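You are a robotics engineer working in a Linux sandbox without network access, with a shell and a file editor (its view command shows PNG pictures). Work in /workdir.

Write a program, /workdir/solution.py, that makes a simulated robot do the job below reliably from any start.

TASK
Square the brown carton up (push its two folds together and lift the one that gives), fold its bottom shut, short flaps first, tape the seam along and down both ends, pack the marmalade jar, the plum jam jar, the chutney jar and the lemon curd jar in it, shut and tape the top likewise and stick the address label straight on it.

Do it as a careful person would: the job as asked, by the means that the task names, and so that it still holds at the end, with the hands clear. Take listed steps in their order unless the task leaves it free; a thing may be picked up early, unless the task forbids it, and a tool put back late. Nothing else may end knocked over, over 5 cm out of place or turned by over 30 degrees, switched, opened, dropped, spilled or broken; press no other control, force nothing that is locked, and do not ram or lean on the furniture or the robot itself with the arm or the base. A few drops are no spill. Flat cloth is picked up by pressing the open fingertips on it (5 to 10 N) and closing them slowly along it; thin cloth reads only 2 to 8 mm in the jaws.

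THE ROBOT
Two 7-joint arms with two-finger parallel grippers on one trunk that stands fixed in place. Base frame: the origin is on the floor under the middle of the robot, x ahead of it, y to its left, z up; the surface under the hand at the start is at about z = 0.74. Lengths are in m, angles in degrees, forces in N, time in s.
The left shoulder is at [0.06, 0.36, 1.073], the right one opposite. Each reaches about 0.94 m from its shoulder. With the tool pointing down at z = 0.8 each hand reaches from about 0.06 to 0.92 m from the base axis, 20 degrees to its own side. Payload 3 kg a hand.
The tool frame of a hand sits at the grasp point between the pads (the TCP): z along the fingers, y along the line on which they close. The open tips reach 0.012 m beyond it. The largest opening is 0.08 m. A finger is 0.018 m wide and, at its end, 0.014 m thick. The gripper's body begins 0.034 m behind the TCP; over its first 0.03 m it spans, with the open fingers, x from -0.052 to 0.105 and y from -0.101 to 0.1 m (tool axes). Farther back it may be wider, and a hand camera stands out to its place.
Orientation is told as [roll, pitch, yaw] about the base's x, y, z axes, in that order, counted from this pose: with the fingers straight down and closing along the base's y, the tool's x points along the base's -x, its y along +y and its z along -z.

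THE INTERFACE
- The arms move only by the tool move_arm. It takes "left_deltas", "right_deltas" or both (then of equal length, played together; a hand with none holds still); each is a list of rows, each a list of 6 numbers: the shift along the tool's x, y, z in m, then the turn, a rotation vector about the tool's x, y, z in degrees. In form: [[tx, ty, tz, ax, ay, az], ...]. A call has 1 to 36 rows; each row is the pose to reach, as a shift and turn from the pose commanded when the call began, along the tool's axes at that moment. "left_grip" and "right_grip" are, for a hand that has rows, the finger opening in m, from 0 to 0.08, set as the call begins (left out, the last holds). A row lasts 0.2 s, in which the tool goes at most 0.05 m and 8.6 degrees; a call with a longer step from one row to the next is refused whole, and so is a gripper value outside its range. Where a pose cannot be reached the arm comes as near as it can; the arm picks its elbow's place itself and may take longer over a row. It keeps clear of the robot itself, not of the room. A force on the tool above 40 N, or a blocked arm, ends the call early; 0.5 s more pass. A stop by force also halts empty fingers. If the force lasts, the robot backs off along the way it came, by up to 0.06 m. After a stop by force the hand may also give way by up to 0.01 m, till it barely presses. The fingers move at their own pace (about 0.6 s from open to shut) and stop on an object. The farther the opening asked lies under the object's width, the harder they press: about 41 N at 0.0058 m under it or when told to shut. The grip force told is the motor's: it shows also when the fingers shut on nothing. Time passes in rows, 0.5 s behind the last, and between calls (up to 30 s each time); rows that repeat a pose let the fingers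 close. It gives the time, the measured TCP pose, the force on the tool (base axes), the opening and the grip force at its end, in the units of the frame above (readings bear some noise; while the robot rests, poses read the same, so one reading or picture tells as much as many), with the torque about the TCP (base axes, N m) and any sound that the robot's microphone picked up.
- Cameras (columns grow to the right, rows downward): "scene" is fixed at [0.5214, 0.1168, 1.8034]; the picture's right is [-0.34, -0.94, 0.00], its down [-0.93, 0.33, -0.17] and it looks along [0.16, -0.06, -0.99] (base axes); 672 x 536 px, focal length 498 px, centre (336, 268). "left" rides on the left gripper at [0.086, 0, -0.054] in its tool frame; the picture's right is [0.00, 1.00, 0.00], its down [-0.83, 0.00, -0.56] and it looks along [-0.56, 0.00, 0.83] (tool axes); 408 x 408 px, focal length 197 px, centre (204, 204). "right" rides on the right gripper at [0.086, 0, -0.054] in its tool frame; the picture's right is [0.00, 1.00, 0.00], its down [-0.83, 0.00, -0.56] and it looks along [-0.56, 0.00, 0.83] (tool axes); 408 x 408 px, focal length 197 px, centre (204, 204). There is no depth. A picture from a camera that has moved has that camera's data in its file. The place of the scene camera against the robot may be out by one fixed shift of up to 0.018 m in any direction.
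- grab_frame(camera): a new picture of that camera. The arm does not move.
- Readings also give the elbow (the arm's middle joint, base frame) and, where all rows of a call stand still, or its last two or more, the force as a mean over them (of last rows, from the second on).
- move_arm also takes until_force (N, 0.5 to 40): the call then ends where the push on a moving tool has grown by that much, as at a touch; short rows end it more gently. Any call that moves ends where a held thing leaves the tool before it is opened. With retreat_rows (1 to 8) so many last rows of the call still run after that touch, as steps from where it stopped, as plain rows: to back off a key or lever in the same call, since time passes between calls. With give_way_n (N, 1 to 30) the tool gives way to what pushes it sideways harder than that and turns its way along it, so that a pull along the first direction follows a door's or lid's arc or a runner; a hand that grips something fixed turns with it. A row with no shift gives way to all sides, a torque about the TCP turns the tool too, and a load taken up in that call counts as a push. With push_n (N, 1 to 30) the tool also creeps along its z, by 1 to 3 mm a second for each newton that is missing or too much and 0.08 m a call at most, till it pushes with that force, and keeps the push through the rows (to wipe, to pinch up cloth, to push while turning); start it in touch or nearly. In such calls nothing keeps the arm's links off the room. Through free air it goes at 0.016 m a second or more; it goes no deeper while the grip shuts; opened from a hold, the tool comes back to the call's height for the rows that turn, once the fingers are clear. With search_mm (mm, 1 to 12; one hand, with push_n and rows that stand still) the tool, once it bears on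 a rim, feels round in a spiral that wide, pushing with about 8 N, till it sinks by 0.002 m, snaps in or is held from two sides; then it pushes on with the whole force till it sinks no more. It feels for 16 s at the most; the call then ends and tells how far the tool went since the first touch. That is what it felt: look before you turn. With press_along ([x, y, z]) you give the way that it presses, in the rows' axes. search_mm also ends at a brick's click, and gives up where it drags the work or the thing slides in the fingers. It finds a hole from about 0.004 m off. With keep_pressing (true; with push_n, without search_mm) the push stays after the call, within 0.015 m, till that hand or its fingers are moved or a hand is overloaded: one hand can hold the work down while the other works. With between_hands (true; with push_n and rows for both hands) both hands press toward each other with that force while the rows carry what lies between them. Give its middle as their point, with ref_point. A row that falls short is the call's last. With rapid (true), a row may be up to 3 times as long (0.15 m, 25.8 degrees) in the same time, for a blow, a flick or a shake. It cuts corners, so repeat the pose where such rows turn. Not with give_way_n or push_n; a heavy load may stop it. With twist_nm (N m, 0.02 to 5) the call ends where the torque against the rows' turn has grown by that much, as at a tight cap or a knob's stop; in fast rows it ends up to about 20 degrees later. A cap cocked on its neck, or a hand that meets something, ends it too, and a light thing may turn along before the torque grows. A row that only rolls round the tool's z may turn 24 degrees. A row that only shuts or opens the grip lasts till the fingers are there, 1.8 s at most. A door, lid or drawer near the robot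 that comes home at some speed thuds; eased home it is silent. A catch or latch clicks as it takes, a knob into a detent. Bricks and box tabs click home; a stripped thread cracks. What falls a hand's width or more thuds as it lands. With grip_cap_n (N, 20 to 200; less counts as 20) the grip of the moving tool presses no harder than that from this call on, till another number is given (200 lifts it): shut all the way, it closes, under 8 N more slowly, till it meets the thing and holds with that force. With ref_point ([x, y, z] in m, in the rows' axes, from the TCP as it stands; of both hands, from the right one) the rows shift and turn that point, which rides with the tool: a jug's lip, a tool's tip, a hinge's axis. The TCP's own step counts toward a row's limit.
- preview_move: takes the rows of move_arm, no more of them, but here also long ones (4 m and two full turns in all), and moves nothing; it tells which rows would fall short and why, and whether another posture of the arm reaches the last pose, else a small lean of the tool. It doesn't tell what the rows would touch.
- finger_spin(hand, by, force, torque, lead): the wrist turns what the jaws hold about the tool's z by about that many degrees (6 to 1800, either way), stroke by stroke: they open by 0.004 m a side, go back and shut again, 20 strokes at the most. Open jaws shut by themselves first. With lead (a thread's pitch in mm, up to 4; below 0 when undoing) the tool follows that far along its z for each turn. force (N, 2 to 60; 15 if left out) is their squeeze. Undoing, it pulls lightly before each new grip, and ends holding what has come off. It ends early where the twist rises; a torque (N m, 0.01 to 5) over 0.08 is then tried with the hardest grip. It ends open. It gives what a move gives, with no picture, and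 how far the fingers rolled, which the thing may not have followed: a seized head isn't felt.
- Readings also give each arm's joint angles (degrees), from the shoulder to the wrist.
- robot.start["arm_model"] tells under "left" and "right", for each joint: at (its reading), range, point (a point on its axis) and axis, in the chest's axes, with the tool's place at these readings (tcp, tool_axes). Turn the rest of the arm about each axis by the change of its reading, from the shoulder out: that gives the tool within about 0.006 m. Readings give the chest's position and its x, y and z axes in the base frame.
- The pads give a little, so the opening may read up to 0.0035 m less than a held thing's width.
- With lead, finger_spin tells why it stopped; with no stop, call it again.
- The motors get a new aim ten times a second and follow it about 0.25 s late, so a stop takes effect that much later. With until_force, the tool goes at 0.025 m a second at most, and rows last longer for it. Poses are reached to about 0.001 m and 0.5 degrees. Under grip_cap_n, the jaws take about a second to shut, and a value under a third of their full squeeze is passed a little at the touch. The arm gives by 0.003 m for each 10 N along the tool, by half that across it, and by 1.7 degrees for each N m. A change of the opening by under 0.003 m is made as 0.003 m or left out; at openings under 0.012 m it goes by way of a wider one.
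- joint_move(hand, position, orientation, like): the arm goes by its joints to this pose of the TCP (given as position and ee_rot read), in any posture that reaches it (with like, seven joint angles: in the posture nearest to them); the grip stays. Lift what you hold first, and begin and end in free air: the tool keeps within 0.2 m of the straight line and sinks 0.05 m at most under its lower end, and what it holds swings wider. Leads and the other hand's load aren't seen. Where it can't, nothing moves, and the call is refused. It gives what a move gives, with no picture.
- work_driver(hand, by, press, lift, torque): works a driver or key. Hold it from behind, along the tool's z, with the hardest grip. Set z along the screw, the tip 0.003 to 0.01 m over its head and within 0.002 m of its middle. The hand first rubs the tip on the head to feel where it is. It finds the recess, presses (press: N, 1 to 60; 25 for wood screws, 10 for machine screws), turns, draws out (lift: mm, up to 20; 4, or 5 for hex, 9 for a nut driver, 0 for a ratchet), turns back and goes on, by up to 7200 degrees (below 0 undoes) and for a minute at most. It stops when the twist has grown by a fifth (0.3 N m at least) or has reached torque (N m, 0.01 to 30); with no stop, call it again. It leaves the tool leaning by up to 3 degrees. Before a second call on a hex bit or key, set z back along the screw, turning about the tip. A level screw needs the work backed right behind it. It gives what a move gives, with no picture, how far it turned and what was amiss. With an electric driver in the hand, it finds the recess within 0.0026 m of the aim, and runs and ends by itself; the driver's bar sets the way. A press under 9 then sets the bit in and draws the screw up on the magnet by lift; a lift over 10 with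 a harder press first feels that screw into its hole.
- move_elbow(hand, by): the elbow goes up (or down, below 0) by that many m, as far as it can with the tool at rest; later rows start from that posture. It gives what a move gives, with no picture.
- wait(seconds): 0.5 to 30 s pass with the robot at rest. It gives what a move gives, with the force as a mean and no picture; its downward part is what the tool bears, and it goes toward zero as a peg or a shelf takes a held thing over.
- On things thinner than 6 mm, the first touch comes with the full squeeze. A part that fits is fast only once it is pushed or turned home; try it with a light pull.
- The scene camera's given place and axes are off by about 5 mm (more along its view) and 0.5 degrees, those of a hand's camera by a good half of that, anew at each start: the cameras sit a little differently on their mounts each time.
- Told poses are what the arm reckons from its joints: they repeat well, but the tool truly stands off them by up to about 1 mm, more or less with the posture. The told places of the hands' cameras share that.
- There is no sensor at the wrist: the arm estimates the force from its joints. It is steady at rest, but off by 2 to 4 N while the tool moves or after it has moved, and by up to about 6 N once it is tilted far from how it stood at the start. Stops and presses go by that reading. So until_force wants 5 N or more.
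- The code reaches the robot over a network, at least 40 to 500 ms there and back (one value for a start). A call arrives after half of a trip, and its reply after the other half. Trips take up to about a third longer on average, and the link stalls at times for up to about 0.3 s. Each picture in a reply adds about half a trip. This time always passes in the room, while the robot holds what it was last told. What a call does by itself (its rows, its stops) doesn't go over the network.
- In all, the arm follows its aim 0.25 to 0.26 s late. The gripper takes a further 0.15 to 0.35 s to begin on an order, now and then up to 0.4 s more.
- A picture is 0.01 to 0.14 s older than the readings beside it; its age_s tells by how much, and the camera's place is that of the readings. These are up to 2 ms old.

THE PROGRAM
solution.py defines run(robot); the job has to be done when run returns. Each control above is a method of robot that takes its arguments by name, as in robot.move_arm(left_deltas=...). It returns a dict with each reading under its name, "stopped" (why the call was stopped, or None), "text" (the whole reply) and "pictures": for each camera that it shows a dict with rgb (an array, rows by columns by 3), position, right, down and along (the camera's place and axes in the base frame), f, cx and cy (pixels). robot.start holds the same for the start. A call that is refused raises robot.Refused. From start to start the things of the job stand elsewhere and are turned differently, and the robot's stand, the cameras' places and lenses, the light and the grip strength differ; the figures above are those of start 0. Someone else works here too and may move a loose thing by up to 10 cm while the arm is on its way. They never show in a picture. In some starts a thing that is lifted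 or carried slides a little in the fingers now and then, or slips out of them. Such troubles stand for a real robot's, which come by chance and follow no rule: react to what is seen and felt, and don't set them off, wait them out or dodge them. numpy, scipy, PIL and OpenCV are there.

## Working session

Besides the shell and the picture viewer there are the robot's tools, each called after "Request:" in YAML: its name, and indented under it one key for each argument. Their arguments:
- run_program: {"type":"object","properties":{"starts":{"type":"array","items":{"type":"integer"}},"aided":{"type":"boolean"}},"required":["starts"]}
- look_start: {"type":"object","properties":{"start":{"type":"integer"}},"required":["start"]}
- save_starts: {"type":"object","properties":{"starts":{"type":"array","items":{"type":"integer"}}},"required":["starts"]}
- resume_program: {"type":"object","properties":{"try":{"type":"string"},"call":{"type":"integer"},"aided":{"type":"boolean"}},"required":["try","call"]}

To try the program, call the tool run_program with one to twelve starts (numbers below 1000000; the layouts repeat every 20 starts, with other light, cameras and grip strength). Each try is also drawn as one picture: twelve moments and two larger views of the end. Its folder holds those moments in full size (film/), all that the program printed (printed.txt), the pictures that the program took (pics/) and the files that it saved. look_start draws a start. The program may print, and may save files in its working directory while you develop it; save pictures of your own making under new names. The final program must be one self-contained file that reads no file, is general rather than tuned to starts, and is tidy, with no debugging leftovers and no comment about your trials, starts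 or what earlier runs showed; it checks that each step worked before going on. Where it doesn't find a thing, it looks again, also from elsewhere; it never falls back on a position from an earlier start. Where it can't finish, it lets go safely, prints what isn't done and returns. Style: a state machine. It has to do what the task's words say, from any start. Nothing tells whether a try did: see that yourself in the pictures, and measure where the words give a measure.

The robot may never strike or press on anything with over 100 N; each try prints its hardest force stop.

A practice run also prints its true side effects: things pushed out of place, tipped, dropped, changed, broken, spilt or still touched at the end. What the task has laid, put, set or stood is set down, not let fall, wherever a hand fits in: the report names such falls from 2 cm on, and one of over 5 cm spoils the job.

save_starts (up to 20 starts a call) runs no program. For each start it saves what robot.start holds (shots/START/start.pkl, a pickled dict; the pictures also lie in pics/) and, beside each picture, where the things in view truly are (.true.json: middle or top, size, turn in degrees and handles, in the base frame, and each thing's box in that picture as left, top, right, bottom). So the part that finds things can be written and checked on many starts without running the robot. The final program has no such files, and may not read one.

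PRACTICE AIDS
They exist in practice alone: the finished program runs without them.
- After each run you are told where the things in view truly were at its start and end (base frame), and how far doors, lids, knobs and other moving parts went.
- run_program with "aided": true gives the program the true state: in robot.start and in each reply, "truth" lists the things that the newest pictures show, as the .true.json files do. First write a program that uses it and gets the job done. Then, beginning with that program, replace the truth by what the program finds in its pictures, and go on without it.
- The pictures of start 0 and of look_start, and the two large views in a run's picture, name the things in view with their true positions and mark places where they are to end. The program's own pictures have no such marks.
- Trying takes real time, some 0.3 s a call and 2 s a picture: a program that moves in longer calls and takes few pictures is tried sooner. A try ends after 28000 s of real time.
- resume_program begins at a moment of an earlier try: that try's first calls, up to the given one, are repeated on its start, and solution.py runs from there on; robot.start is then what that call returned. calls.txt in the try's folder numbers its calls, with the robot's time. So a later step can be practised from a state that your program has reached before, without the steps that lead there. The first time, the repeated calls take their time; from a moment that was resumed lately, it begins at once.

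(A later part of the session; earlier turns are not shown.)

Request:
run_program:
  starts: [213,220,221,222,224,225,226,228,207,217]
  aided: true

```text
start 213: the program ran to its end; ended at 710 s after 293 calls; force stops 4, the hardest at 66 N; side effects: parcel lemon is still touched; picture: runs/078_start213/film.png
truly, at the start (base frame, m): brown carton middle [0.518, -0.041, 0.742], turned -106.0 degrees; marmalade jar middle [0.431, 0.357, 0.771], turned -113.0 degrees; brown carton inside top [0.475, -0.028, 0.818], turned -106.0 degrees; plum jam jar middle [0.415, 0.277, 0.771], turned -104.0 degrees; chutney jar middle [0.512, 0.341, 0.771], turned -95.0 degrees; lemon curd jar middle [0.495, 0.26, 0.771], turned -86.0 degrees; address label middle [0.651, 0.201, 0.815], turned -80.0 degrees; red tray middle [0.463, 0.309, 0.746], turned -101.0 degrees; brown carton left wall middle [0.526, -0.012, 0.748], turned to 2.0 degrees (shut 90.0, open 0.0); brown carton left bottom flap middle [0.445, 0.012, 0.748], turned to 0.0 degrees (shut 90.0, open 0.0); brown carton front bottom flap middle [0.433, -0.015, 0.742], turned to 0.0 degrees (shut 90.0, open 0.0); brown carton back wall middle [0.475, -0.184, 0.751], turned to 178.0 degrees (shut 90.0, open 0.0); brown carton back bottom flap middle [0.39, -0.159, 0.751], turned to 0.0 degrees (shut 90.0, open 0.0); brown carton left top flap middle [0.608, -0.036, 0.748], turned to 0.0 degrees (shut 90.0, open 0.0); brown carton front top flap middle [0.603, -0.066, 0.742], turned to 0.0 degrees (shut 90.0, open 0.0); brown carton back top flap middle [0.561, -0.21, 0.751], turned to 0.0 degrees (shut 90.0, open 0.0)
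truly, at the end (base frame, m): brown carton middle [0.419, -0.123, 0.792], turned 60.0 degrees; marmalade jar middle [0.438, -0.179, 0.774], turned -111.0 degrees; brown carton inside top [0.486, -0.162, 0.748], turned 60.0 degrees; plum jam jar middle [0.495, -0.211, 0.774], turned -105.0 degrees; chutney jar middle [0.492, 0.293, 0.771], turned -107.0 degrees; lemon curd jar middle [0.5, 0.247, 0.771], turned -84.0 degrees; address label middle [0.651, 0.201, 0.815], turned -80.0 degrees; red tray middle [0.464, 0.308, 0.746], turned -101.0 degrees; label feeder middle [0.677, 0.205, 0.777], turned -80.0 degrees; orange t-shirt middle [0.559, 0.614, 0.772], its own corners (two of the hem, then the upper outer ends) [[0.471, 0.606, 0.742], [0.544, 0.619, 0.741], [0.604, 0.516, 0.741], [0.5, 0.69, 0.741]], the middle of its top edge [0.646, 0.591, 0.742], 21% lying open; brown carton right top flap middle [0.557, -0.035, 0.853], turned to -68.2 degrees (shut 90.0, open 0.0); brown carton right wall middle [0.541, -0.066, 0.792], turned to 87.4 degrees (shut 90.0, open 0.0); brown carton left top flap middle [0.417, -0.283, 0.853], turned to -69.1 degrees (shut 90.0, open 0.0); red tape gun middle [0.555, -0.392, 0.769], turned 2.0 degrees; brown carton right bottom flap middle [0.523, -0.1, 0.746], turned to 89.9 degrees (shut 90.0, open 0.0); brown carton front top flap middle [0.389, -0.105, 0.858], turned to -67.5 degrees (shut 90.0, open 0.0)
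truly, parts that move: brown carton left wall turns from 90 (shut) to 0 (open) degrees: 2 at the start, 2 to 104.8 on the way, 87.4 at the end; brown carton left bottom flap turns from 90 (shut) to 0 (open) degrees: 0 at the start, 0 to 165.9 on the way, 89.9 at the end; brown carton front bottom flap turns from 90 (shut) to 0 (open) degrees: 0 at the start, -0.1 to 90.4 on the way, 90.2 at the end; brown carton back wall turns from 90 (shut) to 0 (open) degrees: 178 at the start, 75.2 to 178 on the way, 92.6 at the end; brown carton back bottom flap turns from 90 (shut) to 0 (open) degrees: 0 at the start, -16.2 to 90.4 on the way, 90.2 at the end; brown carton left top flap turns from 90 (shut) to 0 (open) degrees: 0 at the start, -132.3 to 0 on the way, -69.1 at the end; brown carton front top flap turns from 90 (shut) to 0 (open) degrees: 0 at the start, -129.7 to 1.7 on the way, -67.5 at the end; brown carton back top flap turns from 90 (shut) to 0 (open) degrees: 0 at the start, -128.2 to 6.9 on the way, -66.6 at the end
square: stopped in row 13 (right hand): the force on the tool passed its limit at 40 N (the readings are from after the stop); the commanded pose is now the measured one
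stand: the left hand cannot reach [ 0.37 -0.14  0.89]
pack: stopped in row 5 (left hand): the held thing left the tool; the commanded pose is now the measured one
pack: stopped in row 1 (left hand): the force on the tool passed its limit at 66 N (the readings are from after the stop); the commanded pose is now the measured one
pack: stopped in row 1 (left hand): the force on the tool passed its limit at 55 N (the readings are from after the stop); the commanded pose is now the measured one
pack: stopped in row 3 (left hand): the force on the tool passed its limit at 55 N (the readings are from after the stop); the commanded pose is now the measured one
halted at recover call 293
survey shove square recover square stand recover stand fold_short fold_long hold_down take_gun lay_tape turn_round hold_down lay_tape return_gun tumble stand spread_long spread_short pack pack pack recover pack recover pack recover pack recover

start 220: the program ran to its end; ended at 798 s after 372 calls; force stops 0; side effects: none; picture: runs/078_start220/film.png
truly, at the start (base frame, m): brown carton middle [0.704, -0.175, 0.742], turned -79.0 degrees; marmalade jar middle [0.624, 0.238, 0.771], turned -119.0 degrees; brown carton inside top [0.66, -0.184, 0.818], turned -79.0 degrees; plum jam jar middle [0.6, 0.16, 0.771], turned -110.0 degrees; chutney jar middle [0.702, 0.214, 0.771], turned -101.0 degrees; lemon curd jar middle [0.678, 0.136, 0.771], turned -92.0 degrees; address label middle [0.847, 0.098, 0.815], turned -85.0 degrees; brown carton left bottom flap middle [0.614, -0.162, 0.748], turned to 0.0 degrees (shut 90.0, open 0.0); brown carton front bottom flap middle [0.616, -0.192, 0.742], turned to 0.0 degrees (shut 90.0, open 0.0); brown carton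 left wall middle [0.698, -0.145, 0.748], turned to 2.0 degrees (shut 90.0, open 0.0); brown carton back bottom flap middle [0.645, -0.339, 0.751], turned to 0.0 degrees (shut 90.0, open 0.0); brown carton left top flap middle [0.781, -0.129, 0.748], turned to 0.0 degrees (shut 90.0, open 0.0); brown carton back wall middle [0.732, -0.322, 0.751], turned to 178.0 degrees (shut 90.0, open 0.0); brown carton front top flap middle [0.791, -0.158, 0.742], turned to 0.0 degrees (shut 90.0, open 0.0); brown carton back top flap middle [0.819, -0.305, 0.751], turned to 0.0 degrees (shut 90.0, open 0.0); red tray middle [0.651, 0.187, 0.746], turned -107.0 degrees
truly, at the end (base frame, m): brown carton middle [0.713, -0.168, 0.792], turned -116.0 degrees; address label middle [0.672, -0.146, 0.845], turned 154.0 degrees; brown carton back top flap middle [0.609, -0.12, 0.843], turned to 90.3 degrees (shut 90.0, open 0.0); brown carton left top flap middle [0.674, -0.074, 0.839], turned to 90.0 degrees (shut 90.0, open 0.0); red tray middle [0.651, 0.187, 0.746], turned -107.0 degrees; brown carton back wall middle [0.574, -0.103, 0.792], turned to 91.1 degrees (shut 90.0, open 0.0); red tape gun middle [0.727, -0.521, 0.769], turned 5.0 degrees; brown carton left wall middle [0.691, -0.039, 0.792], turned to 88.9 degrees (shut 90.0, open 0.0)
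truly, parts that move: brown carton left bottom flap turns from 90 (shut) to 0 (open) degrees: 0 at the start, 0 to 166.2 on the way, 89.7 at the end; brown carton front bottom flap turns from 90 (shut) to 0 (open) degrees: 0 at the start, -0.4 to 90.3 on the way, 90 at the end; brown carton left wall turns from 90 (shut) to 0 (open) degrees: 2 at the start, 2 to 102.6 on the way, 88.9 at the end; brown carton back bottom flap turns from 90 (shut) to 0 (open) degrees: 0 at the start, -16 to 90.3 on the way, 90 at the end; brown carton left top flap turns from 90 (shut) to 0 (open) degrees: 0 at the start, -132.2 to 118.7 on the way, 90 at the end; brown carton back wall turns from 90 (shut) to 0 (open) degrees: 178 at the start, 77.4 to 178 on the way, 91.1 at the end; brown carton front top flap turns from 90 (shut) to 0 (open) degrees: 0 at the start, -131.7 to 90.3 on the way, 90.3 at the end; brown carton back top flap turns from 90 (shut) to 0 (open) degrees: 0 at the start, -128.5 to 90.3 on the way, 90.3 at the end
The carton is packed, taped and labelled.
survey shove square stand fold_short fold_long hold_down take_gun lay_tape turn_round hold_down lay_tape return_gun shove tumble stand spread_long spread_short pack pack pack pack fold_short shut_top take_gun lay_tape turn_round shove hold_down lay_tape return_gun take_label stick_label

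start 221: the program ran to its end; ended at 984 s after 399 calls; force stops 0; side effects: none; picture: runs/078_start221/film.png
truly, at the start (base frame, m): brown carton middle [0.553, -0.147, 0.742], turned -115.0 degrees; marmalade jar middle [0.524, 0.136, 0.771], turned 99.0 degrees; brown carton inside top [0.512, -0.128, 0.818], turned -115.0 degrees; plum jam jar middle [0.494, 0.212, 0.771], turned 108.0 degrees; chutney jar middle [0.448, 0.106, 0.771], turned 117.0 degrees; lemon curd jar middle [0.418, 0.182, 0.771], turned 126.0 degrees; address label middle [0.64, 0.129, 0.815], turned -93.0 degrees; brown carton back wall middle [0.491, -0.283, 0.751], turned to 178.0 degrees (shut 90.0, open 0.0); brown carton left wall middle [0.565, -0.119, 0.748], turned to 2.0 degrees (shut 90.0, open 0.0); brown carton back bottom flap middle [0.41, -0.246, 0.751], turned to 0.0 degrees (shut 90.0, open 0.0); brown carton left bottom flap middle [0.488, -0.084, 0.748], turned to 0.0 degrees (shut 90.0, open 0.0); brown carton front bottom flap middle [0.472, -0.11, 0.742], turned to 0.0 degrees (shut 90.0, open 0.0); brown carton back top flap middle [0.571, -0.32, 0.751], turned to 0.0 degrees (shut 90.0, open 0.0); brown carton left top flap middle [0.643, -0.155, 0.748], turned to 0.0 degrees (shut 90.0, open 0.0); red tray middle [0.471, 0.159, 0.746], turned 111.0 degrees; brown carton front top flap middle [0.634, -0.184, 0.742], turned to 0.0 degrees (shut 90.0, open 0.0)
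truly, at the end (base frame, m): brown carton middle [0.544, -0.257, 0.792], turned -121.0 degrees; address label middle [0.503, -0.23, 0.845], turned 150.0 degrees; red tape gun middle [0.552, -0.492, 0.769], turned 7.0 degrees; red tray middle [0.471, 0.159, 0.746], turned 111.0 degrees; brown carton right top flap middle [0.441, -0.278, 0.839], turned to 90.0 degrees (shut 90.0, open 0.0); label feeder middle [0.666, 0.127, 0.777], turned -93.0 degrees; brown carton right wall middle [0.422, -0.311, 0.792], turned to 88.9 degrees (shut 90.0, open 0.0); brown carton front top flap middle [0.511, -0.238, 0.843], turned to 90.3 degrees (shut 90.0, open 0.0); brown carton left top flap middle [0.512, -0.161, 0.839], turned to 90.0 degrees (shut 90.0, open 0.0); brown carton left wall middle [0.531, -0.128, 0.792], turned to 88.9 degrees (shut 90.0, open 0.0); brown carton back top flap middle [0.443, -0.201, 0.843], turned to 90.3 degrees (shut 90.0, open 0.0)
truly, parts that move: brown carton back wall turns from 90 (shut) to 0 (open) degrees: 178 at the start, 78 to 178 on the way, 91.1 at the end; brown carton left wall turns from 90 (shut) to 0 (open) degrees: 2 at the start, 2 to 102 on the way, 88.9 at the end; brown carton back bottom flap turns from 90 (shut) to 0 (open) degrees: 0 at the start, -15.2 to 90.3 on the way, 90 at the end; brown carton left bottom flap turns from 90 (shut) to 0 (open) degrees: 0 at the start, 0 to 165.6 on the way, 89.7 at the end; brown carton front bottom flap turns from 90 (shut) to 0 (open) degrees: 0 at the start, -0.9 to 90.3 on the way, 90 at the end; brown carton back top flap turns from 90 (shut) to 0 (open) degrees: 0 at the start, -129.1 to 90.3 on the way, 90.3 at the end; brown carton left top flap turns from 90 (shut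) to 0 (open) degrees: 0 at the start, -131.9 to 118.7 on the way, 90 at the end; brown carton front top flap turns from 90 (shut) to 0 (open) degrees: 0 at the start, -130.7 to 90.3 on the way, 90.3 at the end
take_gun: stopped in row 6 (right hand): the held thing left the tool; the commanded pose is now the measured one
The carton is packed, taped and labelled.
survey shove square stand fold_short fold_long hold_down take_gun lay_tape turn_round hold_down lay_tape return_gun shove tumble stand spread_long spread_short pack pack pack pack fold_short shut_top take_gun recover shut_top take_gun lay_tape turn_round hold_down lay_tape return_gun take_label stick_label

start 222: the program ran to its end; ended at 754 s after 365 calls; force stops 0; side effects: none; picture: runs/078_start222/film.png
truly, at the start (base frame, m): brown carton middle [0.517, -0.138, 0.742], turned -103.0 degrees; marmalade jar middle [0.371, 0.064, 0.771], turned -15.0 degrees; brown carton inside top [0.473, -0.127, 0.818], turned -103.0 degrees; plum jam jar middle [0.452, 0.059, 0.771], turned -6.0 degrees; chutney jar middle [0.375, 0.146, 0.771], turned 3.0 degrees; lemon curd jar middle [0.457, 0.141, 0.771], turned 12.0 degrees; address label middle [0.596, 0.075, 0.815], turned -64.0 degrees; orange t-shirt middle [0.508, 0.464, 0.772], its own corners (two of the hem, then the upper outer ends) [[0.421, 0.457, 0.742], [0.494, 0.469, 0.741], [0.554, 0.366, 0.741], [0.45, 0.54, 0.741]], the middle of its top edge [0.596, 0.441, 0.742], 21% lying open; brown carton back top flap middle [0.568, -0.304, 0.751], turned to 0.0 degrees (shut 90.0, open 0.0); red tray middle [0.414, 0.103, 0.746], turned -3.0 degrees; label feeder middle [0.619, 0.086, 0.777], turned -64.0 degrees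; brown carton right top flap middle [0.558, -0.332, 0.744], turned to -0.0 degrees (shut 90.0, open 0.0); brown carton back wall middle [0.482, -0.283, 0.751], turned to 178.0 degrees (shut 90.0, open 0.0); carton leaflet middle [0.823, -0.265, 0.873], turned -74.0 degrees; brown carton right wall middle [0.475, -0.313, 0.744], turned to 2.0 degrees (shut 90.0, open 0.0); brown carton front top flap middle [0.603, -0.158, 0.742], turned to 0.0 degrees (shut 90.0, open 0.0)
truly, at the end (base frame, m): brown carton middle [0.538, -0.264, 0.792], turned -120.0 degrees; address label middle [0.499, -0.237, 0.845], turned 150.0 degrees; red tape gun middle [0.477, -0.61, 0.769], turned 17.0 degrees; red tray middle [0.414, 0.102, 0.746], turned -3.0 degrees; label feeder middle [0.619, 0.086, 0.777], turned -64.0 degrees; brown carton right top flap middle [0.436, -0.287, 0.839], turned to 90.0 degrees (shut 90.0, open 0.0); brown carton right wall middle [0.418, -0.32, 0.792], turned to 88.9 degrees (shut 90.0, open 0.0); brown carton front top flap middle [0.505, -0.246, 0.843], turned to 90.3 degrees (shut 90.0, open 0.0); brown carton left top flap middle [0.505, -0.168, 0.839], turned to 90.0 degrees (shut 90.0, open 0.0); brown carton left wall middle [0.523, -0.135, 0.792], turned to 88.9 degrees (shut 90.0, open 0.0); brown carton back top flap middle [0.436, -0.21, 0.843], turned to 90.3 degrees (shut 90.0, open 0.0)
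truly, parts that move: brown carton back top flap turns from 90 (shut) to 0 (open) degrees: 0 at the start, -129.8 to 90.3 on the way, 90.3 at the end; brown carton right top flap turns from 90 (shut) to 0 (open) degrees: -0 at the start, -130.1 to 116.2 on the way, 90 at the end; brown carton back wall turns from 90 (shut) to 0 (open) degrees: 178 at the start, 77.4 to 178 on the way, 91.1 at the end; brown carton right wall turns from 90 (shut) to 0 (open) degrees: 2 at the start, 2 to 102.6 on the way, 88.9 at the end; brown carton front top flap turns from 90 (shut) to 0 (open) degrees: 0 at the start, -127.4 to 90.3 on the way, 90.3 at the end; brown carton left top flap turns from 90 (shut) to 0 (open) degrees: 0 at the start, -134.2 to 118.7 on the way, 90 at the end; brown carton left wall turns from 90 (shut) to 0 (open) degrees: 2 at the start, 2 to 102.6 on the way, 88.9 at the end; brown carton back bottom flap turns from 90 (shut) to 0 (open) degrees: 0 at the start, -15.7 to 90.3 on the way, 90 at the end
The carton is packed, taped and labelled.
survey shove square stand fold_short fold_long hold_down take_gun lay_tape turn_round hold_down lay_tape return_gun tumble stand spread_long spread_short pack pack pack pack fold_short shut_top take_gun lay_tape turn_round shove hold_down lay_tape return_gun take_label stick_label

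start 224: the program ran to its end; ended at 723 s after 352 calls; force stops 0; side effects: none; picture: runs/078_start224/film.png
truly, at the start (base frame, m): brown carton middle [0.537, -0.229, 0.742], turned -104.0 degrees; marmalade jar middle [0.449, 0.09, 0.771], turned -124.0 degrees; brown carton inside top [0.494, -0.218, 0.818], turned -104.0 degrees; plum jam jar middle [0.418, 0.014, 0.771], turned -115.0 degrees; chutney jar middle [0.525, 0.059, 0.771], turned -106.0 degrees; lemon curd jar middle [0.493, -0.017, 0.771], turned -97.0 degrees; address label middle [0.653, 0.034, 0.815], turned -96.0 degrees; brown carton left wall middle [0.544, -0.2, 0.748], turned to 2.0 degrees (shut 90.0, open 0.0); brown carton left bottom flap middle [0.462, -0.179, 0.748], turned to 0.0 degrees (shut 90.0, open 0.0); brown carton front bottom flap middle [0.451, -0.208, 0.742], turned to 0.0 degrees (shut 90.0, open 0.0); label feeder middle [0.679, 0.031, 0.777], turned -96.0 degrees; brown carton left top flap middle [0.626, -0.22, 0.748], turned to 0.0 degrees (shut 90.0, open 0.0); brown carton front top flap middle [0.623, -0.25, 0.742], turned to 0.0 degrees (shut 90.0, open 0.0); brown carton back wall middle [0.501, -0.374, 0.751], turned to 178.0 degrees (shut 90.0, open 0.0); brown carton back bottom flap middle [0.415, -0.353, 0.751], turned to 0.0 degrees (shut 90.0, open 0.0); brown carton back top flap middle [0.587, -0.396, 0.751], turned to 0.0 degrees (shut 90.0, open 0.0)
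truly, at the end (base frame, m): brown carton middle [0.544, -0.279, 0.792], turned -125.0 degrees; address label middle [0.505, -0.249, 0.845], turned 145.0 degrees; red tape gun middle [0.568, -0.637, 0.769], turned -8.0 degrees; brown carton right top flap middle [0.441, -0.292, 0.839], turned to 90.0 degrees (shut 90.0, open 0.0); red tray middle [0.471, 0.037, 0.746], turned -112.0 degrees; brown carton right wall middle [0.419, -0.323, 0.792], turned to 88.9 degrees (shut 90.0, open 0.0); brown carton front top flap middle [0.513, -0.257, 0.843], turned to 90.3 degrees (shut 90.0, open 0.0); label feeder middle [0.679, 0.031, 0.777], turned -96.0 degrees; brown carton back top flap middle [0.448, -0.215, 0.843], turned to 90.3 degrees (shut 90.0, open 0.0); brown carton left top flap middle [0.52, -0.18, 0.839], turned to 90.0 degrees (shut 90.0, open 0.0); orange t-shirt middle [0.559, 0.414, 0.772], its own corners (two of the hem, then the upper outer ends) [[0.471, 0.406, 0.742], [0.544, 0.419, 0.741], [0.604, 0.316, 0.741], [0.5, 0.49, 0.741]], the middle of its top edge [0.646, 0.391, 0.742], 21% lying open; brown carton left wall middle [0.542, -0.148, 0.792], turned to 88.9 degrees (shut 90.0, open 0.0)
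truly, parts that move: brown carton left wall turns from 90 (shut) to 0 (open) degrees: 2 at the start, 2 to 103.1 on the way, 88.9 at the end; brown carton left bottom flap turns from 90 (shut) to 0 (open) degrees: 0 at the start, 0 to 158.3 on the way, 89.7 at the end; brown carton front bottom flap turns from 90 (shut) to 0 (open) degrees: 0 at the start, -0.3 to 90.3 on the way, 90 at the end; brown carton left top flap turns from 90 (shut) to 0 (open) degrees: 0 at the start, -131 to 118.7 on the way, 90 at the end; brown carton front top flap turns from 90 (shut) to 0 (open) degrees: 0 at the start, -131.2 to 90.3 on the way, 90.3 at the end; brown carton back wall turns from 90 (shut) to 0 (open) degrees: 178 at the start, 76.9 to 178 on the way, 91.1 at the end; brown carton back bottom flap turns from 90 (shut) to 0 (open) degrees: 0 at the start, -17.8 to 90.3 on the way, 90 at the end; brown carton back top flap turns from 90 (shut) to 0 (open) degrees: 0 at the start, -127.8 to 90.3 on the way, 90.3 at the end
The carton is packed, taped and labelled.
survey square stand fold_short fold_long hold_down take_gun lay_tape turn_round hold_down lay_tape return_gun shove tumble stand spread_long spread_short pack pack pack pack fold_short shut_top take_gun lay_tape turn_round hold_down lay_tape return_gun take_label stick_label

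start 225: the program ran to its end; ended at 754 s after 364 calls; force stops 0; side effects: none; picture: runs/078_start225/film.png
truly, at the start (base frame, m): brown carton middle [0.498, -0.186, 0.742], turned -77.0 degrees; marmalade jar middle [0.458, 0.146, 0.771], turned -103.0 degrees; brown carton inside top [0.454, -0.196, 0.818], turned -77.0 degrees; plum jam jar middle [0.456, 0.064, 0.771], turned -94.0 degrees; chutney jar middle [0.54, 0.145, 0.771], turned -85.0 degrees; lemon curd jar middle [0.538, 0.063, 0.771], turned -76.0 degrees; address label middle [0.644, 0.118, 0.815], turned -87.0 degrees; brown carton back wall middle [0.531, -0.332, 0.751], turned to 178.0 degrees (shut 90.0, open 0.0); brown carton left wall middle [0.491, -0.156, 0.748], turned to 2.0 degrees (shut 90.0, open 0.0); brown carton back bottom flap middle [0.444, -0.352, 0.751], turned to 0.0 degrees (shut 90.0, open 0.0); brown carton back top flap middle [0.617, -0.312, 0.751], turned to 0.0 degrees (shut 90.0, open 0.0); brown carton front bottom flap middle [0.411, -0.205, 0.742], turned to 0.0 degrees (shut 90.0, open 0.0); label feeder middle [0.67, 0.12, 0.777], turned -87.0 degrees; brown carton left bottom flap middle [0.408, -0.175, 0.748], turned to 0.0 degrees (shut 90.0, open 0.0); brown carton front top flap middle [0.584, -0.166, 0.742], turned to 0.0 degrees (shut 90.0, open 0.0); brown carton left top flap middle [0.574, -0.138, 0.748], turned to 0.0 degrees (shut 90.0, open 0.0)
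truly, at the end (base frame, m): brown carton middle [0.547, -0.263, 0.792], turned -124.0 degrees; address label middle [0.507, -0.231, 0.845], turned 147.0 degrees; red tape gun middle [0.543, -0.527, 0.769], turned 4.0 degrees; red tray middle [0.498, 0.105, 0.746], turned -91.0 degrees; brown carton right top flap middle [0.443, -0.278, 0.839], turned to 90.0 degrees (shut 90.0, open 0.0); label feeder middle [0.67, 0.12, 0.777], turned -87.0 degrees; brown carton right wall middle [0.423, -0.31, 0.792], turned to 88.9 degrees (shut 90.0, open 0.0); brown carton front top flap middle [0.515, -0.242, 0.843], turned to 90.3 degrees (shut 90.0, open 0.0); brown carton left top flap middle [0.521, -0.165, 0.839], turned to 90.0 degrees (shut 90.0, open 0.0); brown carton left wall middle [0.542, -0.133, 0.792], turned to 88.9 degrees (shut 90.0, open 0.0); brown carton back top flap middle [0.449, -0.201, 0.843], turned to 90.3 degrees (shut 90.0, open 0.0)
truly, parts that move: brown carton back wall turns from 90 (shut) to 0 (open) degrees: 178 at the start, 76.8 to 178 on the way, 91.1 at the end; brown carton left wall turns from 90 (shut) to 0 (open) degrees: 2 at the start, 2 to 103.2 on the way, 88.9 at the end; brown carton back bottom flap turns from 90 (shut) to 0 (open) degrees: 0 at the start, -12.4 to 90.3 on the way, 90 at the end; brown carton back top flap turns from 90 (shut) to 0 (open) degrees: 0 at the start, -129.2 to 90.3 on the way, 90.3 at the end; brown carton front bottom flap turns from 90 (shut) to 0 (open) degrees: 0 at the start, -0.9 to 90.3 on the way, 90 at the end; brown carton left bottom flap turns from 90 (shut) to 0 (open) degrees: 0 at the start, 0 to 155.9 on the way, 89.7 at the end; brown carton front top flap turns from 90 (shut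) to 0 (open) degrees: 0 at the start, -128 to 90.3 on the way, 90.3 at the end; brown carton left top flap turns from 90 (shut) to 0 (open) degrees: 0 at the start, -133.1 to 118.7 on the way, 90 at the end
The carton is packed, taped and labelled.
survey shove square stand fold_short fold_long hold_down take_gun lay_tape turn_round hold_down lay_tape return_gun shove tumble stand spread_long spread_short pack pack pack pack fold_short shut_top take_gun lay_tape turn_round hold_down lay_tape return_gun take_label stick_label

start 226: the program ran to its end; ended at 841 s after 385 calls; force stops 1, the hardest at 40 N; side effects: none; picture: runs/078_start226/film.png
truly, at the start (base frame, m): brown carton middle [0.415, -0.14, 0.742], turned -90.0 degrees; marmalade jar middle [0.324, 0.146, 0.771], turned -102.0 degrees; brown carton inside top [0.37, -0.14, 0.818], turned -90.0 degrees; plum jam jar middle [0.324, 0.064, 0.771], turned -93.0 degrees; chutney jar middle [0.406, 0.146, 0.771], turned -84.0 degrees; lemon curd jar middle [0.406, 0.064, 0.771], turned -75.0 degrees; address label middle [0.539, 0.115, 0.815], turned -90.0 degrees; label feeder middle [0.565, 0.115, 0.777], turned -90.0 degrees; brown carton left top flap middle [0.5, -0.11, 0.748], turned to 0.0 degrees (shut 90.0, open 0.0); carton leaflet middle [0.76, -0.215, 0.873], turned -90.0 degrees; brown carton front top flap middle [0.504, -0.14, 0.742], turned to 0.0 degrees (shut 90.0, open 0.0); brown carton back top flap middle [0.504, -0.29, 0.751], turned to 0.0 degrees (shut 90.0, open 0.0); brown carton left wall middle [0.415, -0.11, 0.748], turned to 2.0 degrees (shut 90.0, open 0.0); brown carton right top flap middle [0.5, -0.32, 0.744], turned to -0.0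 degrees (shut 90.0, open 0.0); brown carton back wall middle [0.415, -0.29, 0.751], turned to 178.0 degrees (shut 90.0, open 0.0); brown carton right wall middle [0.415, -0.32, 0.744], turned to 2.0 degrees (shut 90.0, open 0.0)
truly, at the end (base frame, m): brown carton middle [0.541, -0.26, 0.792], turned -123.0 degrees; address label middle [0.505, -0.23, 0.845], turned 148.0 degrees; red tape gun middle [0.446, -0.532, 0.769], turned 11.0 degrees; label feeder middle [0.571, 0.127, 0.777], turned -94.0 degrees; red tray middle [0.365, 0.105, 0.746], turned -90.0 degrees; brown carton right top flap middle [0.438, -0.277, 0.839], turned to 90.0 degrees (shut 90.0, open 0.0); brown carton right wall middle [0.418, -0.309, 0.792], turned to 88.9 degrees (shut 90.0, open 0.0); brown carton front top flap middle [0.509, -0.239, 0.843], turned to 90.3 degrees (shut 90.0, open 0.0); brown carton left top flap middle [0.513, -0.162, 0.839], turned to 90.0 degrees (shut 90.0, open 0.0); yellow tea towel middle [0.588, -0.787, 0.768], its own corners [[0.585, -0.83, 0.741], [0.556, -0.908, 0.741], [0.638, -0.792, 0.741], [0.634, -0.652, 0.741]], 19% lying open; brown carton left wall middle [0.533, -0.129, 0.792], turned to 88.9 degrees (shut 90.0, open 0.0); brown carton back top flap middle [0.442, -0.2, 0.843], turned to 90.3 degrees (shut 90.0, open 0.0)
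truly, parts that move: brown carton left top flap turns from 90 (shut) to 0 (open) degrees: 0 at the start, -132.4 to 116.3 on the way, 90 at the end; brown carton front top flap turns from 90 (shut) to 0 (open) degrees: 0 at the start, -132.7 to 90.3 on the way, 90.3 at the end; brown carton back top flap turns from 90 (shut) to 0 (open) degrees: 0 at the start, -128.8 to 90.3 on the way, 90.3 at the end; brown carton left wall turns from 90 (shut) to 0 (open) degrees: 2 at the start, 2 to 102.8 on the way, 88.9 at the end; brown carton right top flap turns from 90 (shut) to 0 (open) degrees: -0 at the start, -130 to 118.7 on the way, 90 at the end; brown carton back wall turns from 90 (shut) to 0 (open) degrees: 178 at the start, 77.2 to 178 on the way, 91.1 at the end; brown carton right wall turns from 90 (shut) to 0 (open) degrees: 2 at the start, 2 to 102.8 on the way, 88.9 at the end; brown carton left bottom flap turns from 90 (shut) to 0 (open) degrees: 0 at the start, 0 to 165.4 on the way, 89.7 at the end
tumble: stopped in row 15 (left hand): the force on the tool passed its limit at 40 N (the readings are from after the stop); the commanded pose is now the measured one
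pack: stopped in row 6 (left hand): the held thing left the tool; the commanded pose is now the measured one
The carton is packed, taped and labelled.
survey shove square stand fold_short fold_long hold_down take_gun lay_tape turn_round hold_down lay_tape return_gun tumble recover tumble stand spread_long spread_short pack pack pack recover pack pack fold_short shut_top take_gun lay_tape turn_round hold_down lay_tape return_gun take_label stick_label

start 228: the program ran to its end; ended at 791 s after 383 calls; force stops 0; side effects: none; picture: runs/078_start228/film.png
truly, at the start (base frame, m): brown carton middle [0.441, -0.158, 0.742], turned -99.0 degrees; marmalade jar middle [0.409, 0.058, 0.771], turned 35.0 degrees; brown carton inside top [0.397, -0.151, 0.818], turned -99.0 degrees; plum jam jar middle [0.465, 0.118, 0.771], turned 44.0 degrees; chutney jar middle [0.349, 0.114, 0.771], turned 53.0 degrees; lemon curd jar middle [0.405, 0.174, 0.771], turned 62.0 degrees; address label middle [0.606, 0.144, 0.815], turned -81.0 degrees; brown carton left top flap middle [0.53, -0.142, 0.748], turned to 0.0 degrees (shut 90.0, open 0.0); brown carton front top flap middle [0.529, -0.172, 0.742], turned to 0.0 degrees (shut 90.0, open 0.0); brown carton back top flap middle [0.505, -0.32, 0.751], turned to 0.0 degrees (shut 90.0, open 0.0); brown carton left wall middle [0.446, -0.128, 0.748], turned to 2.0 degrees (shut 90.0, open 0.0); label feeder middle [0.632, 0.149, 0.777], turned -81.0 degrees; brown carton back wall middle [0.417, -0.306, 0.751], turned to 178.0 degrees (shut 90.0, open 0.0); carton leaflet middle [0.816, -0.249, 0.873], turned -94.0 degrees; brown carton left bottom flap middle [0.362, -0.115, 0.748], turned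 to 0.0 degrees (shut 90.0, open 0.0); brown carton front bottom flap middle [0.354, -0.144, 0.742], turned to 0.0 degrees (shut 90.0, open 0.0)
truly, at the end (base frame, m): brown carton middle [0.546, -0.257, 0.792], turned -121.0 degrees; address label middle [0.504, -0.234, 0.845], turned 149.0 degrees; red tape gun middle [0.496, -0.521, 0.769], turned -11.0 degrees; red tray middle [0.407, 0.116, 0.746], turned 47.0 degrees; label feeder middle [0.632, 0.149, 0.777], turned -81.0 degrees; brown carton right top flap middle [0.443, -0.277, 0.839], turned to 90.0 degrees (shut 90.0, open 0.0); brown carton right wall middle [0.424, -0.31, 0.792], turned to 89.0 degrees (shut 90.0, open 0.0); brown carton front top flap middle [0.513, -0.237, 0.843], turned to 90.3 degrees (shut 90.0, open 0.0); brown carton left top flap middle [0.516, -0.16, 0.839], turned to 90.0 degrees (shut 90.0, open 0.0); brown carton left wall middle [0.535, -0.127, 0.792], turned to 89.0 degrees (shut 90.0, open 0.0); brown carton back top flap middle [0.446, -0.199, 0.843], turned to 90.3 degrees (shut 90.0, open 0.0); yellow tea towel middle [0.638, -0.787, 0.768], its own corners [[0.635, -0.829, 0.741], [0.606, -0.908, 0.741], [0.688, -0.792, 0.741], [0.684, -0.652, 0.741]], 19% lying open
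truly, parts that move: brown carton left top flap turns from 90 (shut) to 0 (open) degrees: 0 at the start, -132.8 to 115.8 on the way, 90 at the end; brown carton front top flap turns from 90 (shut) to 0 (open) degrees: 0 at the start, -128.8 to 90.3 on the way, 90.3 at the end; brown carton back top flap turns from 90 (shut) to 0 (open) degrees: 0 at the start, -128.8 to 90.3 on the way, 90.3 at the end; brown carton left wall turns from 90 (shut) to 0 (open) degrees: 2 at the start, 2 to 103 on the way, 89 at the end; brown carton back wall turns from 90 (shut) to 0 (open) degrees: 178 at the start, 77 to 178 on the way, 91 at the end; brown carton left bottom flap turns from 90 (shut) to 0 (open) degrees: 0 at the start, 0 to 153.8 on the way, 89.7 at the end; brown carton front bottom flap turns from 90 (shut) to 0 (open) degrees: 0 at the start, -0.4 to 90.3 on the way, 90 at the end; brown carton back bottom flap turns from 90 (shut) to 0 (open) degrees: 0 at the start, -10.9 to 90.3 on the way, 90 at the end
tumble: it found no way there; nothing moved
return_gun: stopped in row 10 (right hand): the held thing left the tool; the commanded pose is now the measured one
The carton is packed, taped and labelled.
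survey shove square stand fold_short fold_long hold_down take_gun lay_tape turn_round hold_down lay_tape return_gun tumble recover stand spread_long spread_short pack pack pack pack fold_short shut_top take_gun lay_tape turn_round hold_down lay_tape return_gun recover tidy_gun return_gun take_label stick_label

start 207: the program ran to its end; ended at 748 s after 361 calls; force stops 0; side effects: none; picture: runs/078_start207/film.png
truly, at the start (base frame, m): marmalade jar middle [0.457, 0.124, 0.771], turned 157.0 degrees; brown carton inside top [0.476, -0.231, 0.818], turned -73.0 degrees; plum jam jar middle [0.376, 0.139, 0.771], turned 166.0 degrees; chutney jar middle [0.442, 0.044, 0.771], turned 175.0 degrees; lemon curd jar middle [0.361, 0.059, 0.771], turned -176.0 degrees; address label middle [0.598, 0.05, 0.815], turned -78.0 degrees; brown carton left wall middle [0.51, -0.189, 0.748], turned to 2.0 degrees (shut 90.0, open 0.0); brown carton left top flap middle [0.591, -0.164, 0.748], turned to 0.0 degrees (shut 90.0, open 0.0); brown carton front top flap middle [0.604, -0.192, 0.742], turned to 0.0 degrees (shut 90.0, open 0.0); brown carton left bottom flap middle [0.429, -0.214, 0.748], turned to 0.0 degrees (shut 90.0, open 0.0); brown carton front bottom flap middle [0.434, -0.244, 0.742], turned to 0.0 degrees (shut 90.0, open 0.0); brown carton back wall middle [0.563, -0.361, 0.751], turned to 178.0 degrees (shut 90.0, open 0.0); brown carton back top flap middle [0.648, -0.335, 0.751], turned to 0.0 degrees (shut 90.0, open 0.0); brown carton back bottom flap middle [0.478, -0.387, 0.751], turned to 0.0 degrees (shut 90.0, open 0.0); carton leaflet middle [0.826, -0.201, 0.873], turned -93.0 degrees; label feeder middle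 [0.623, 0.055, 0.777], turned -78.0 degrees
truly, at the end (base frame, m): brown carton middle [0.544, -0.261, 0.792], turned -124.0 degrees; address label middle [0.509, -0.234, 0.845], turned 146.0 degrees; red tape gun middle [0.484, -0.612, 0.769], turned 14.0 degrees; red tray middle [0.409, 0.092, 0.746], turned 169.0 degrees; label feeder middle [0.623, 0.055, 0.777], turned -78.0 degrees; brown carton right top flap middle [0.441, -0.275, 0.839], turned to 90.0 degrees (shut 90.0, open 0.0); brown carton right wall middle [0.419, -0.307, 0.792], turned to 88.9 degrees (shut 90.0, open 0.0); brown carton front top flap middle [0.512, -0.239, 0.843], turned to 90.3 degrees (shut 90.0, open 0.0); brown carton left top flap middle [0.519, -0.162, 0.839], turned to 90.0 degrees (shut 90.0, open 0.0); brown carton left wall middle [0.54, -0.13, 0.792], turned to 88.9 degrees (shut 90.0, open 0.0); brown carton back top flap middle [0.447, -0.198, 0.843], turned to 90.3 degrees (shut 90.0, open 0.0); brown carton back wall middle [0.415, -0.176, 0.792], turned to 91.1 degrees (shut 90.0, open 0.0)
truly, parts that move: brown carton left wall turns from 90 (shut) to 0 (open) degrees: 2 at the start, 2 to 103.4 on the way, 88.9 at the end; brown carton left top flap turns from 90 (shut) to 0 (open) degrees: 0 at the start, -131 to 118.7 on the way, 90 at the end; brown carton front top flap turns from 90 (shut) to 0 (open) degrees: 0 at the start, -134.2 to 90.3 on the way, 90.3 at the end; brown carton left bottom flap turns from 90 (shut) to 0 (open) degrees: 0 at the start, 0 to 165.4 on the way, 89.7 at the end; brown carton front bottom flap turns from 90 (shut) to 0 (open) degrees: 0 at the start, -0.9 to 90.5 on the way, 90 at the end; brown carton back wall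 turns from 90 (shut) to 0 (open) degrees: 178 at the start, 76.6 to 178 on the way, 91.1 at the end; brown carton back top flap turns from 90 (shut) to 0 (open) degrees: 0 at the start, -125.6 to 90.3 on the way, 90.3 at the end; brown carton back bottom flap turns from 90 (shut) to 0 (open) degrees: 0 at the start, -17.4 to 90.4 on the way, 90 at the end
The carton is packed, taped and labelled.
survey shove shove square stand fold_short fold_long hold_down take_gun lay_tape turn_round hold_down lay_tape return_gun tumble stand spread_long spread_short pack pack pack pack fold_short shut_top take_gun lay_tape turn_round hold_down lay_tape return_gun take_label stick_label

start 217: the program ran to its end; ended at 776 s after 364 calls; force stops 0; side effects: none; picture: runs/078_start217/film.png
truly, at the start (base frame, m): brown carton middle [0.392, -0.244, 0.742], turned -100.0 degrees; marmalade jar middle [0.399, -0.045, 0.771], turned 75.0 degrees; brown carton inside top [0.348, -0.236, 0.818], turned -100.0 degrees; plum jam jar middle [0.403, 0.036, 0.771], turned 84.0 degrees; chutney jar middle [0.318, -0.041, 0.771], turned 93.0 degrees; lemon curd jar middle [0.322, 0.04, 0.771], turned 102.0 degrees; address label middle [0.541, 0.006, 0.815], turned -85.0 degrees; brown carton back top flap middle [0.453, -0.407, 0.751], turned to 0.0 degrees (shut 90.0, open 0.0); red tape gun middle [0.461, -0.624, 0.769], turned 6.0 degrees; brown carton back wall middle [0.366, -0.392, 0.751], turned to 178.0 degrees (shut 90.0, open 0.0); brown carton front top flap middle [0.479, -0.26, 0.742], turned to 0.0 degrees (shut 90.0, open 0.0); brown carton left top flap middle [0.481, -0.229, 0.748], turned to 0.0 degrees (shut 90.0, open 0.0);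 carton leaflet middle [0.791, -0.358, 0.873], turned -82.0 degrees; brown carton back bottom flap middle [0.278, -0.376, 0.751], turned to 0.0 degrees (shut 90.0, open 0.0); red tray middle [0.361, -0.002, 0.746], turned 87.0 degrees; label feeder middle [0.567, 0.008, 0.777], turned -85.0 degrees
truly, at the end (base frame, m): brown carton middle [0.557, -0.284, 0.792], turned -119.0 degrees; address label middle [0.514, -0.257, 0.845], turned 152.0 degrees; red tape gun middle [0.467, -0.623, 0.769], turned 7.0 degrees; brown carton right top flap middle [0.455, -0.308, 0.839], turned to 90.0 degrees (shut 90.0, open 0.0); label feeder middle [0.566, 0.008, 0.777], turned -85.0 degrees; brown carton right wall middle [0.437, -0.342, 0.792], turned to 88.8 degrees (shut 90.0, open 0.0); brown carton front top flap middle [0.523, -0.265, 0.843], turned to 90.3 degrees (shut 90.0, open 0.0); red tray middle [0.36, -0.003, 0.746], turned 87.0 degrees; brown carton back top flap middle [0.454, -0.231, 0.843], turned to 90.3 degrees (shut 90.0, open 0.0); orange t-shirt middle [0.458, 0.414, 0.772], its own corners (two of the hem, then the upper outer ends) [[0.371, 0.407, 0.742], [0.444, 0.419, 0.741], [0.504, 0.316, 0.741], [0.4, 0.49, 0.741]], the middle of its top edge [0.546, 0.391, 0.742], 21% lying open; brown carton left top flap middle [0.522, -0.188, 0.839], turned to 90.0 degrees (shut 90.0, open 0.0); brown carton left wall middle [0.539, -0.154, 0.792], turned to 88.8 degrees (shut 90.0, open 0.0)
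truly, parts that move: brown carton back top flap turns from 90 (shut) to 0 (open) degrees: 0 at the start, -129 to 90.3 on the way, 90.3 at the end; brown carton back wall turns from 90 (shut) to 0 (open) degrees: 178 at the start, 76.9 to 178 on the way, 91.2 at the end; brown carton front top flap turns from 90 (shut) to 0 (open) degrees: 0 at the start, -130.7 to 90.3 on the way, 90.3 at the end; brown carton left top flap turns from 90 (shut) to 0 (open) degrees: 0 at the start, -132.1 to 118.7 on the way, 90 at the end; brown carton back bottom flap turns from 90 (shut) to 0 (open) degrees: 0 at the start, -14.9 to 90.4 on the way, 90 at the end; brown carton left wall turns from 90 (shut) to 0 (open) degrees: 2 at the start, 2 to 103.1 on the way, 88.8 at the end; brown carton front bottom flap turns from 90 (shut) to 0 (open) degrees: 0 at the start, -0.3 to 90.5 on the way, 90 at the end; brown carton left bottom flap turns from 90 (shut) to 0 (open) degrees: 0 at the start, 0 to 159.4 on the way, 89.7 at the end
The carton is packed, taped and labelled.
survey shove square stand fold_short fold_long hold_down take_gun lay_tape turn_round hold_down lay_tape return_gun shove tumble stand spread_long spread_short pack pack pack pack fold_short shut_top take_gun lay_tape turn_round hold_down lay_tape return_gun take_label stick_label
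```

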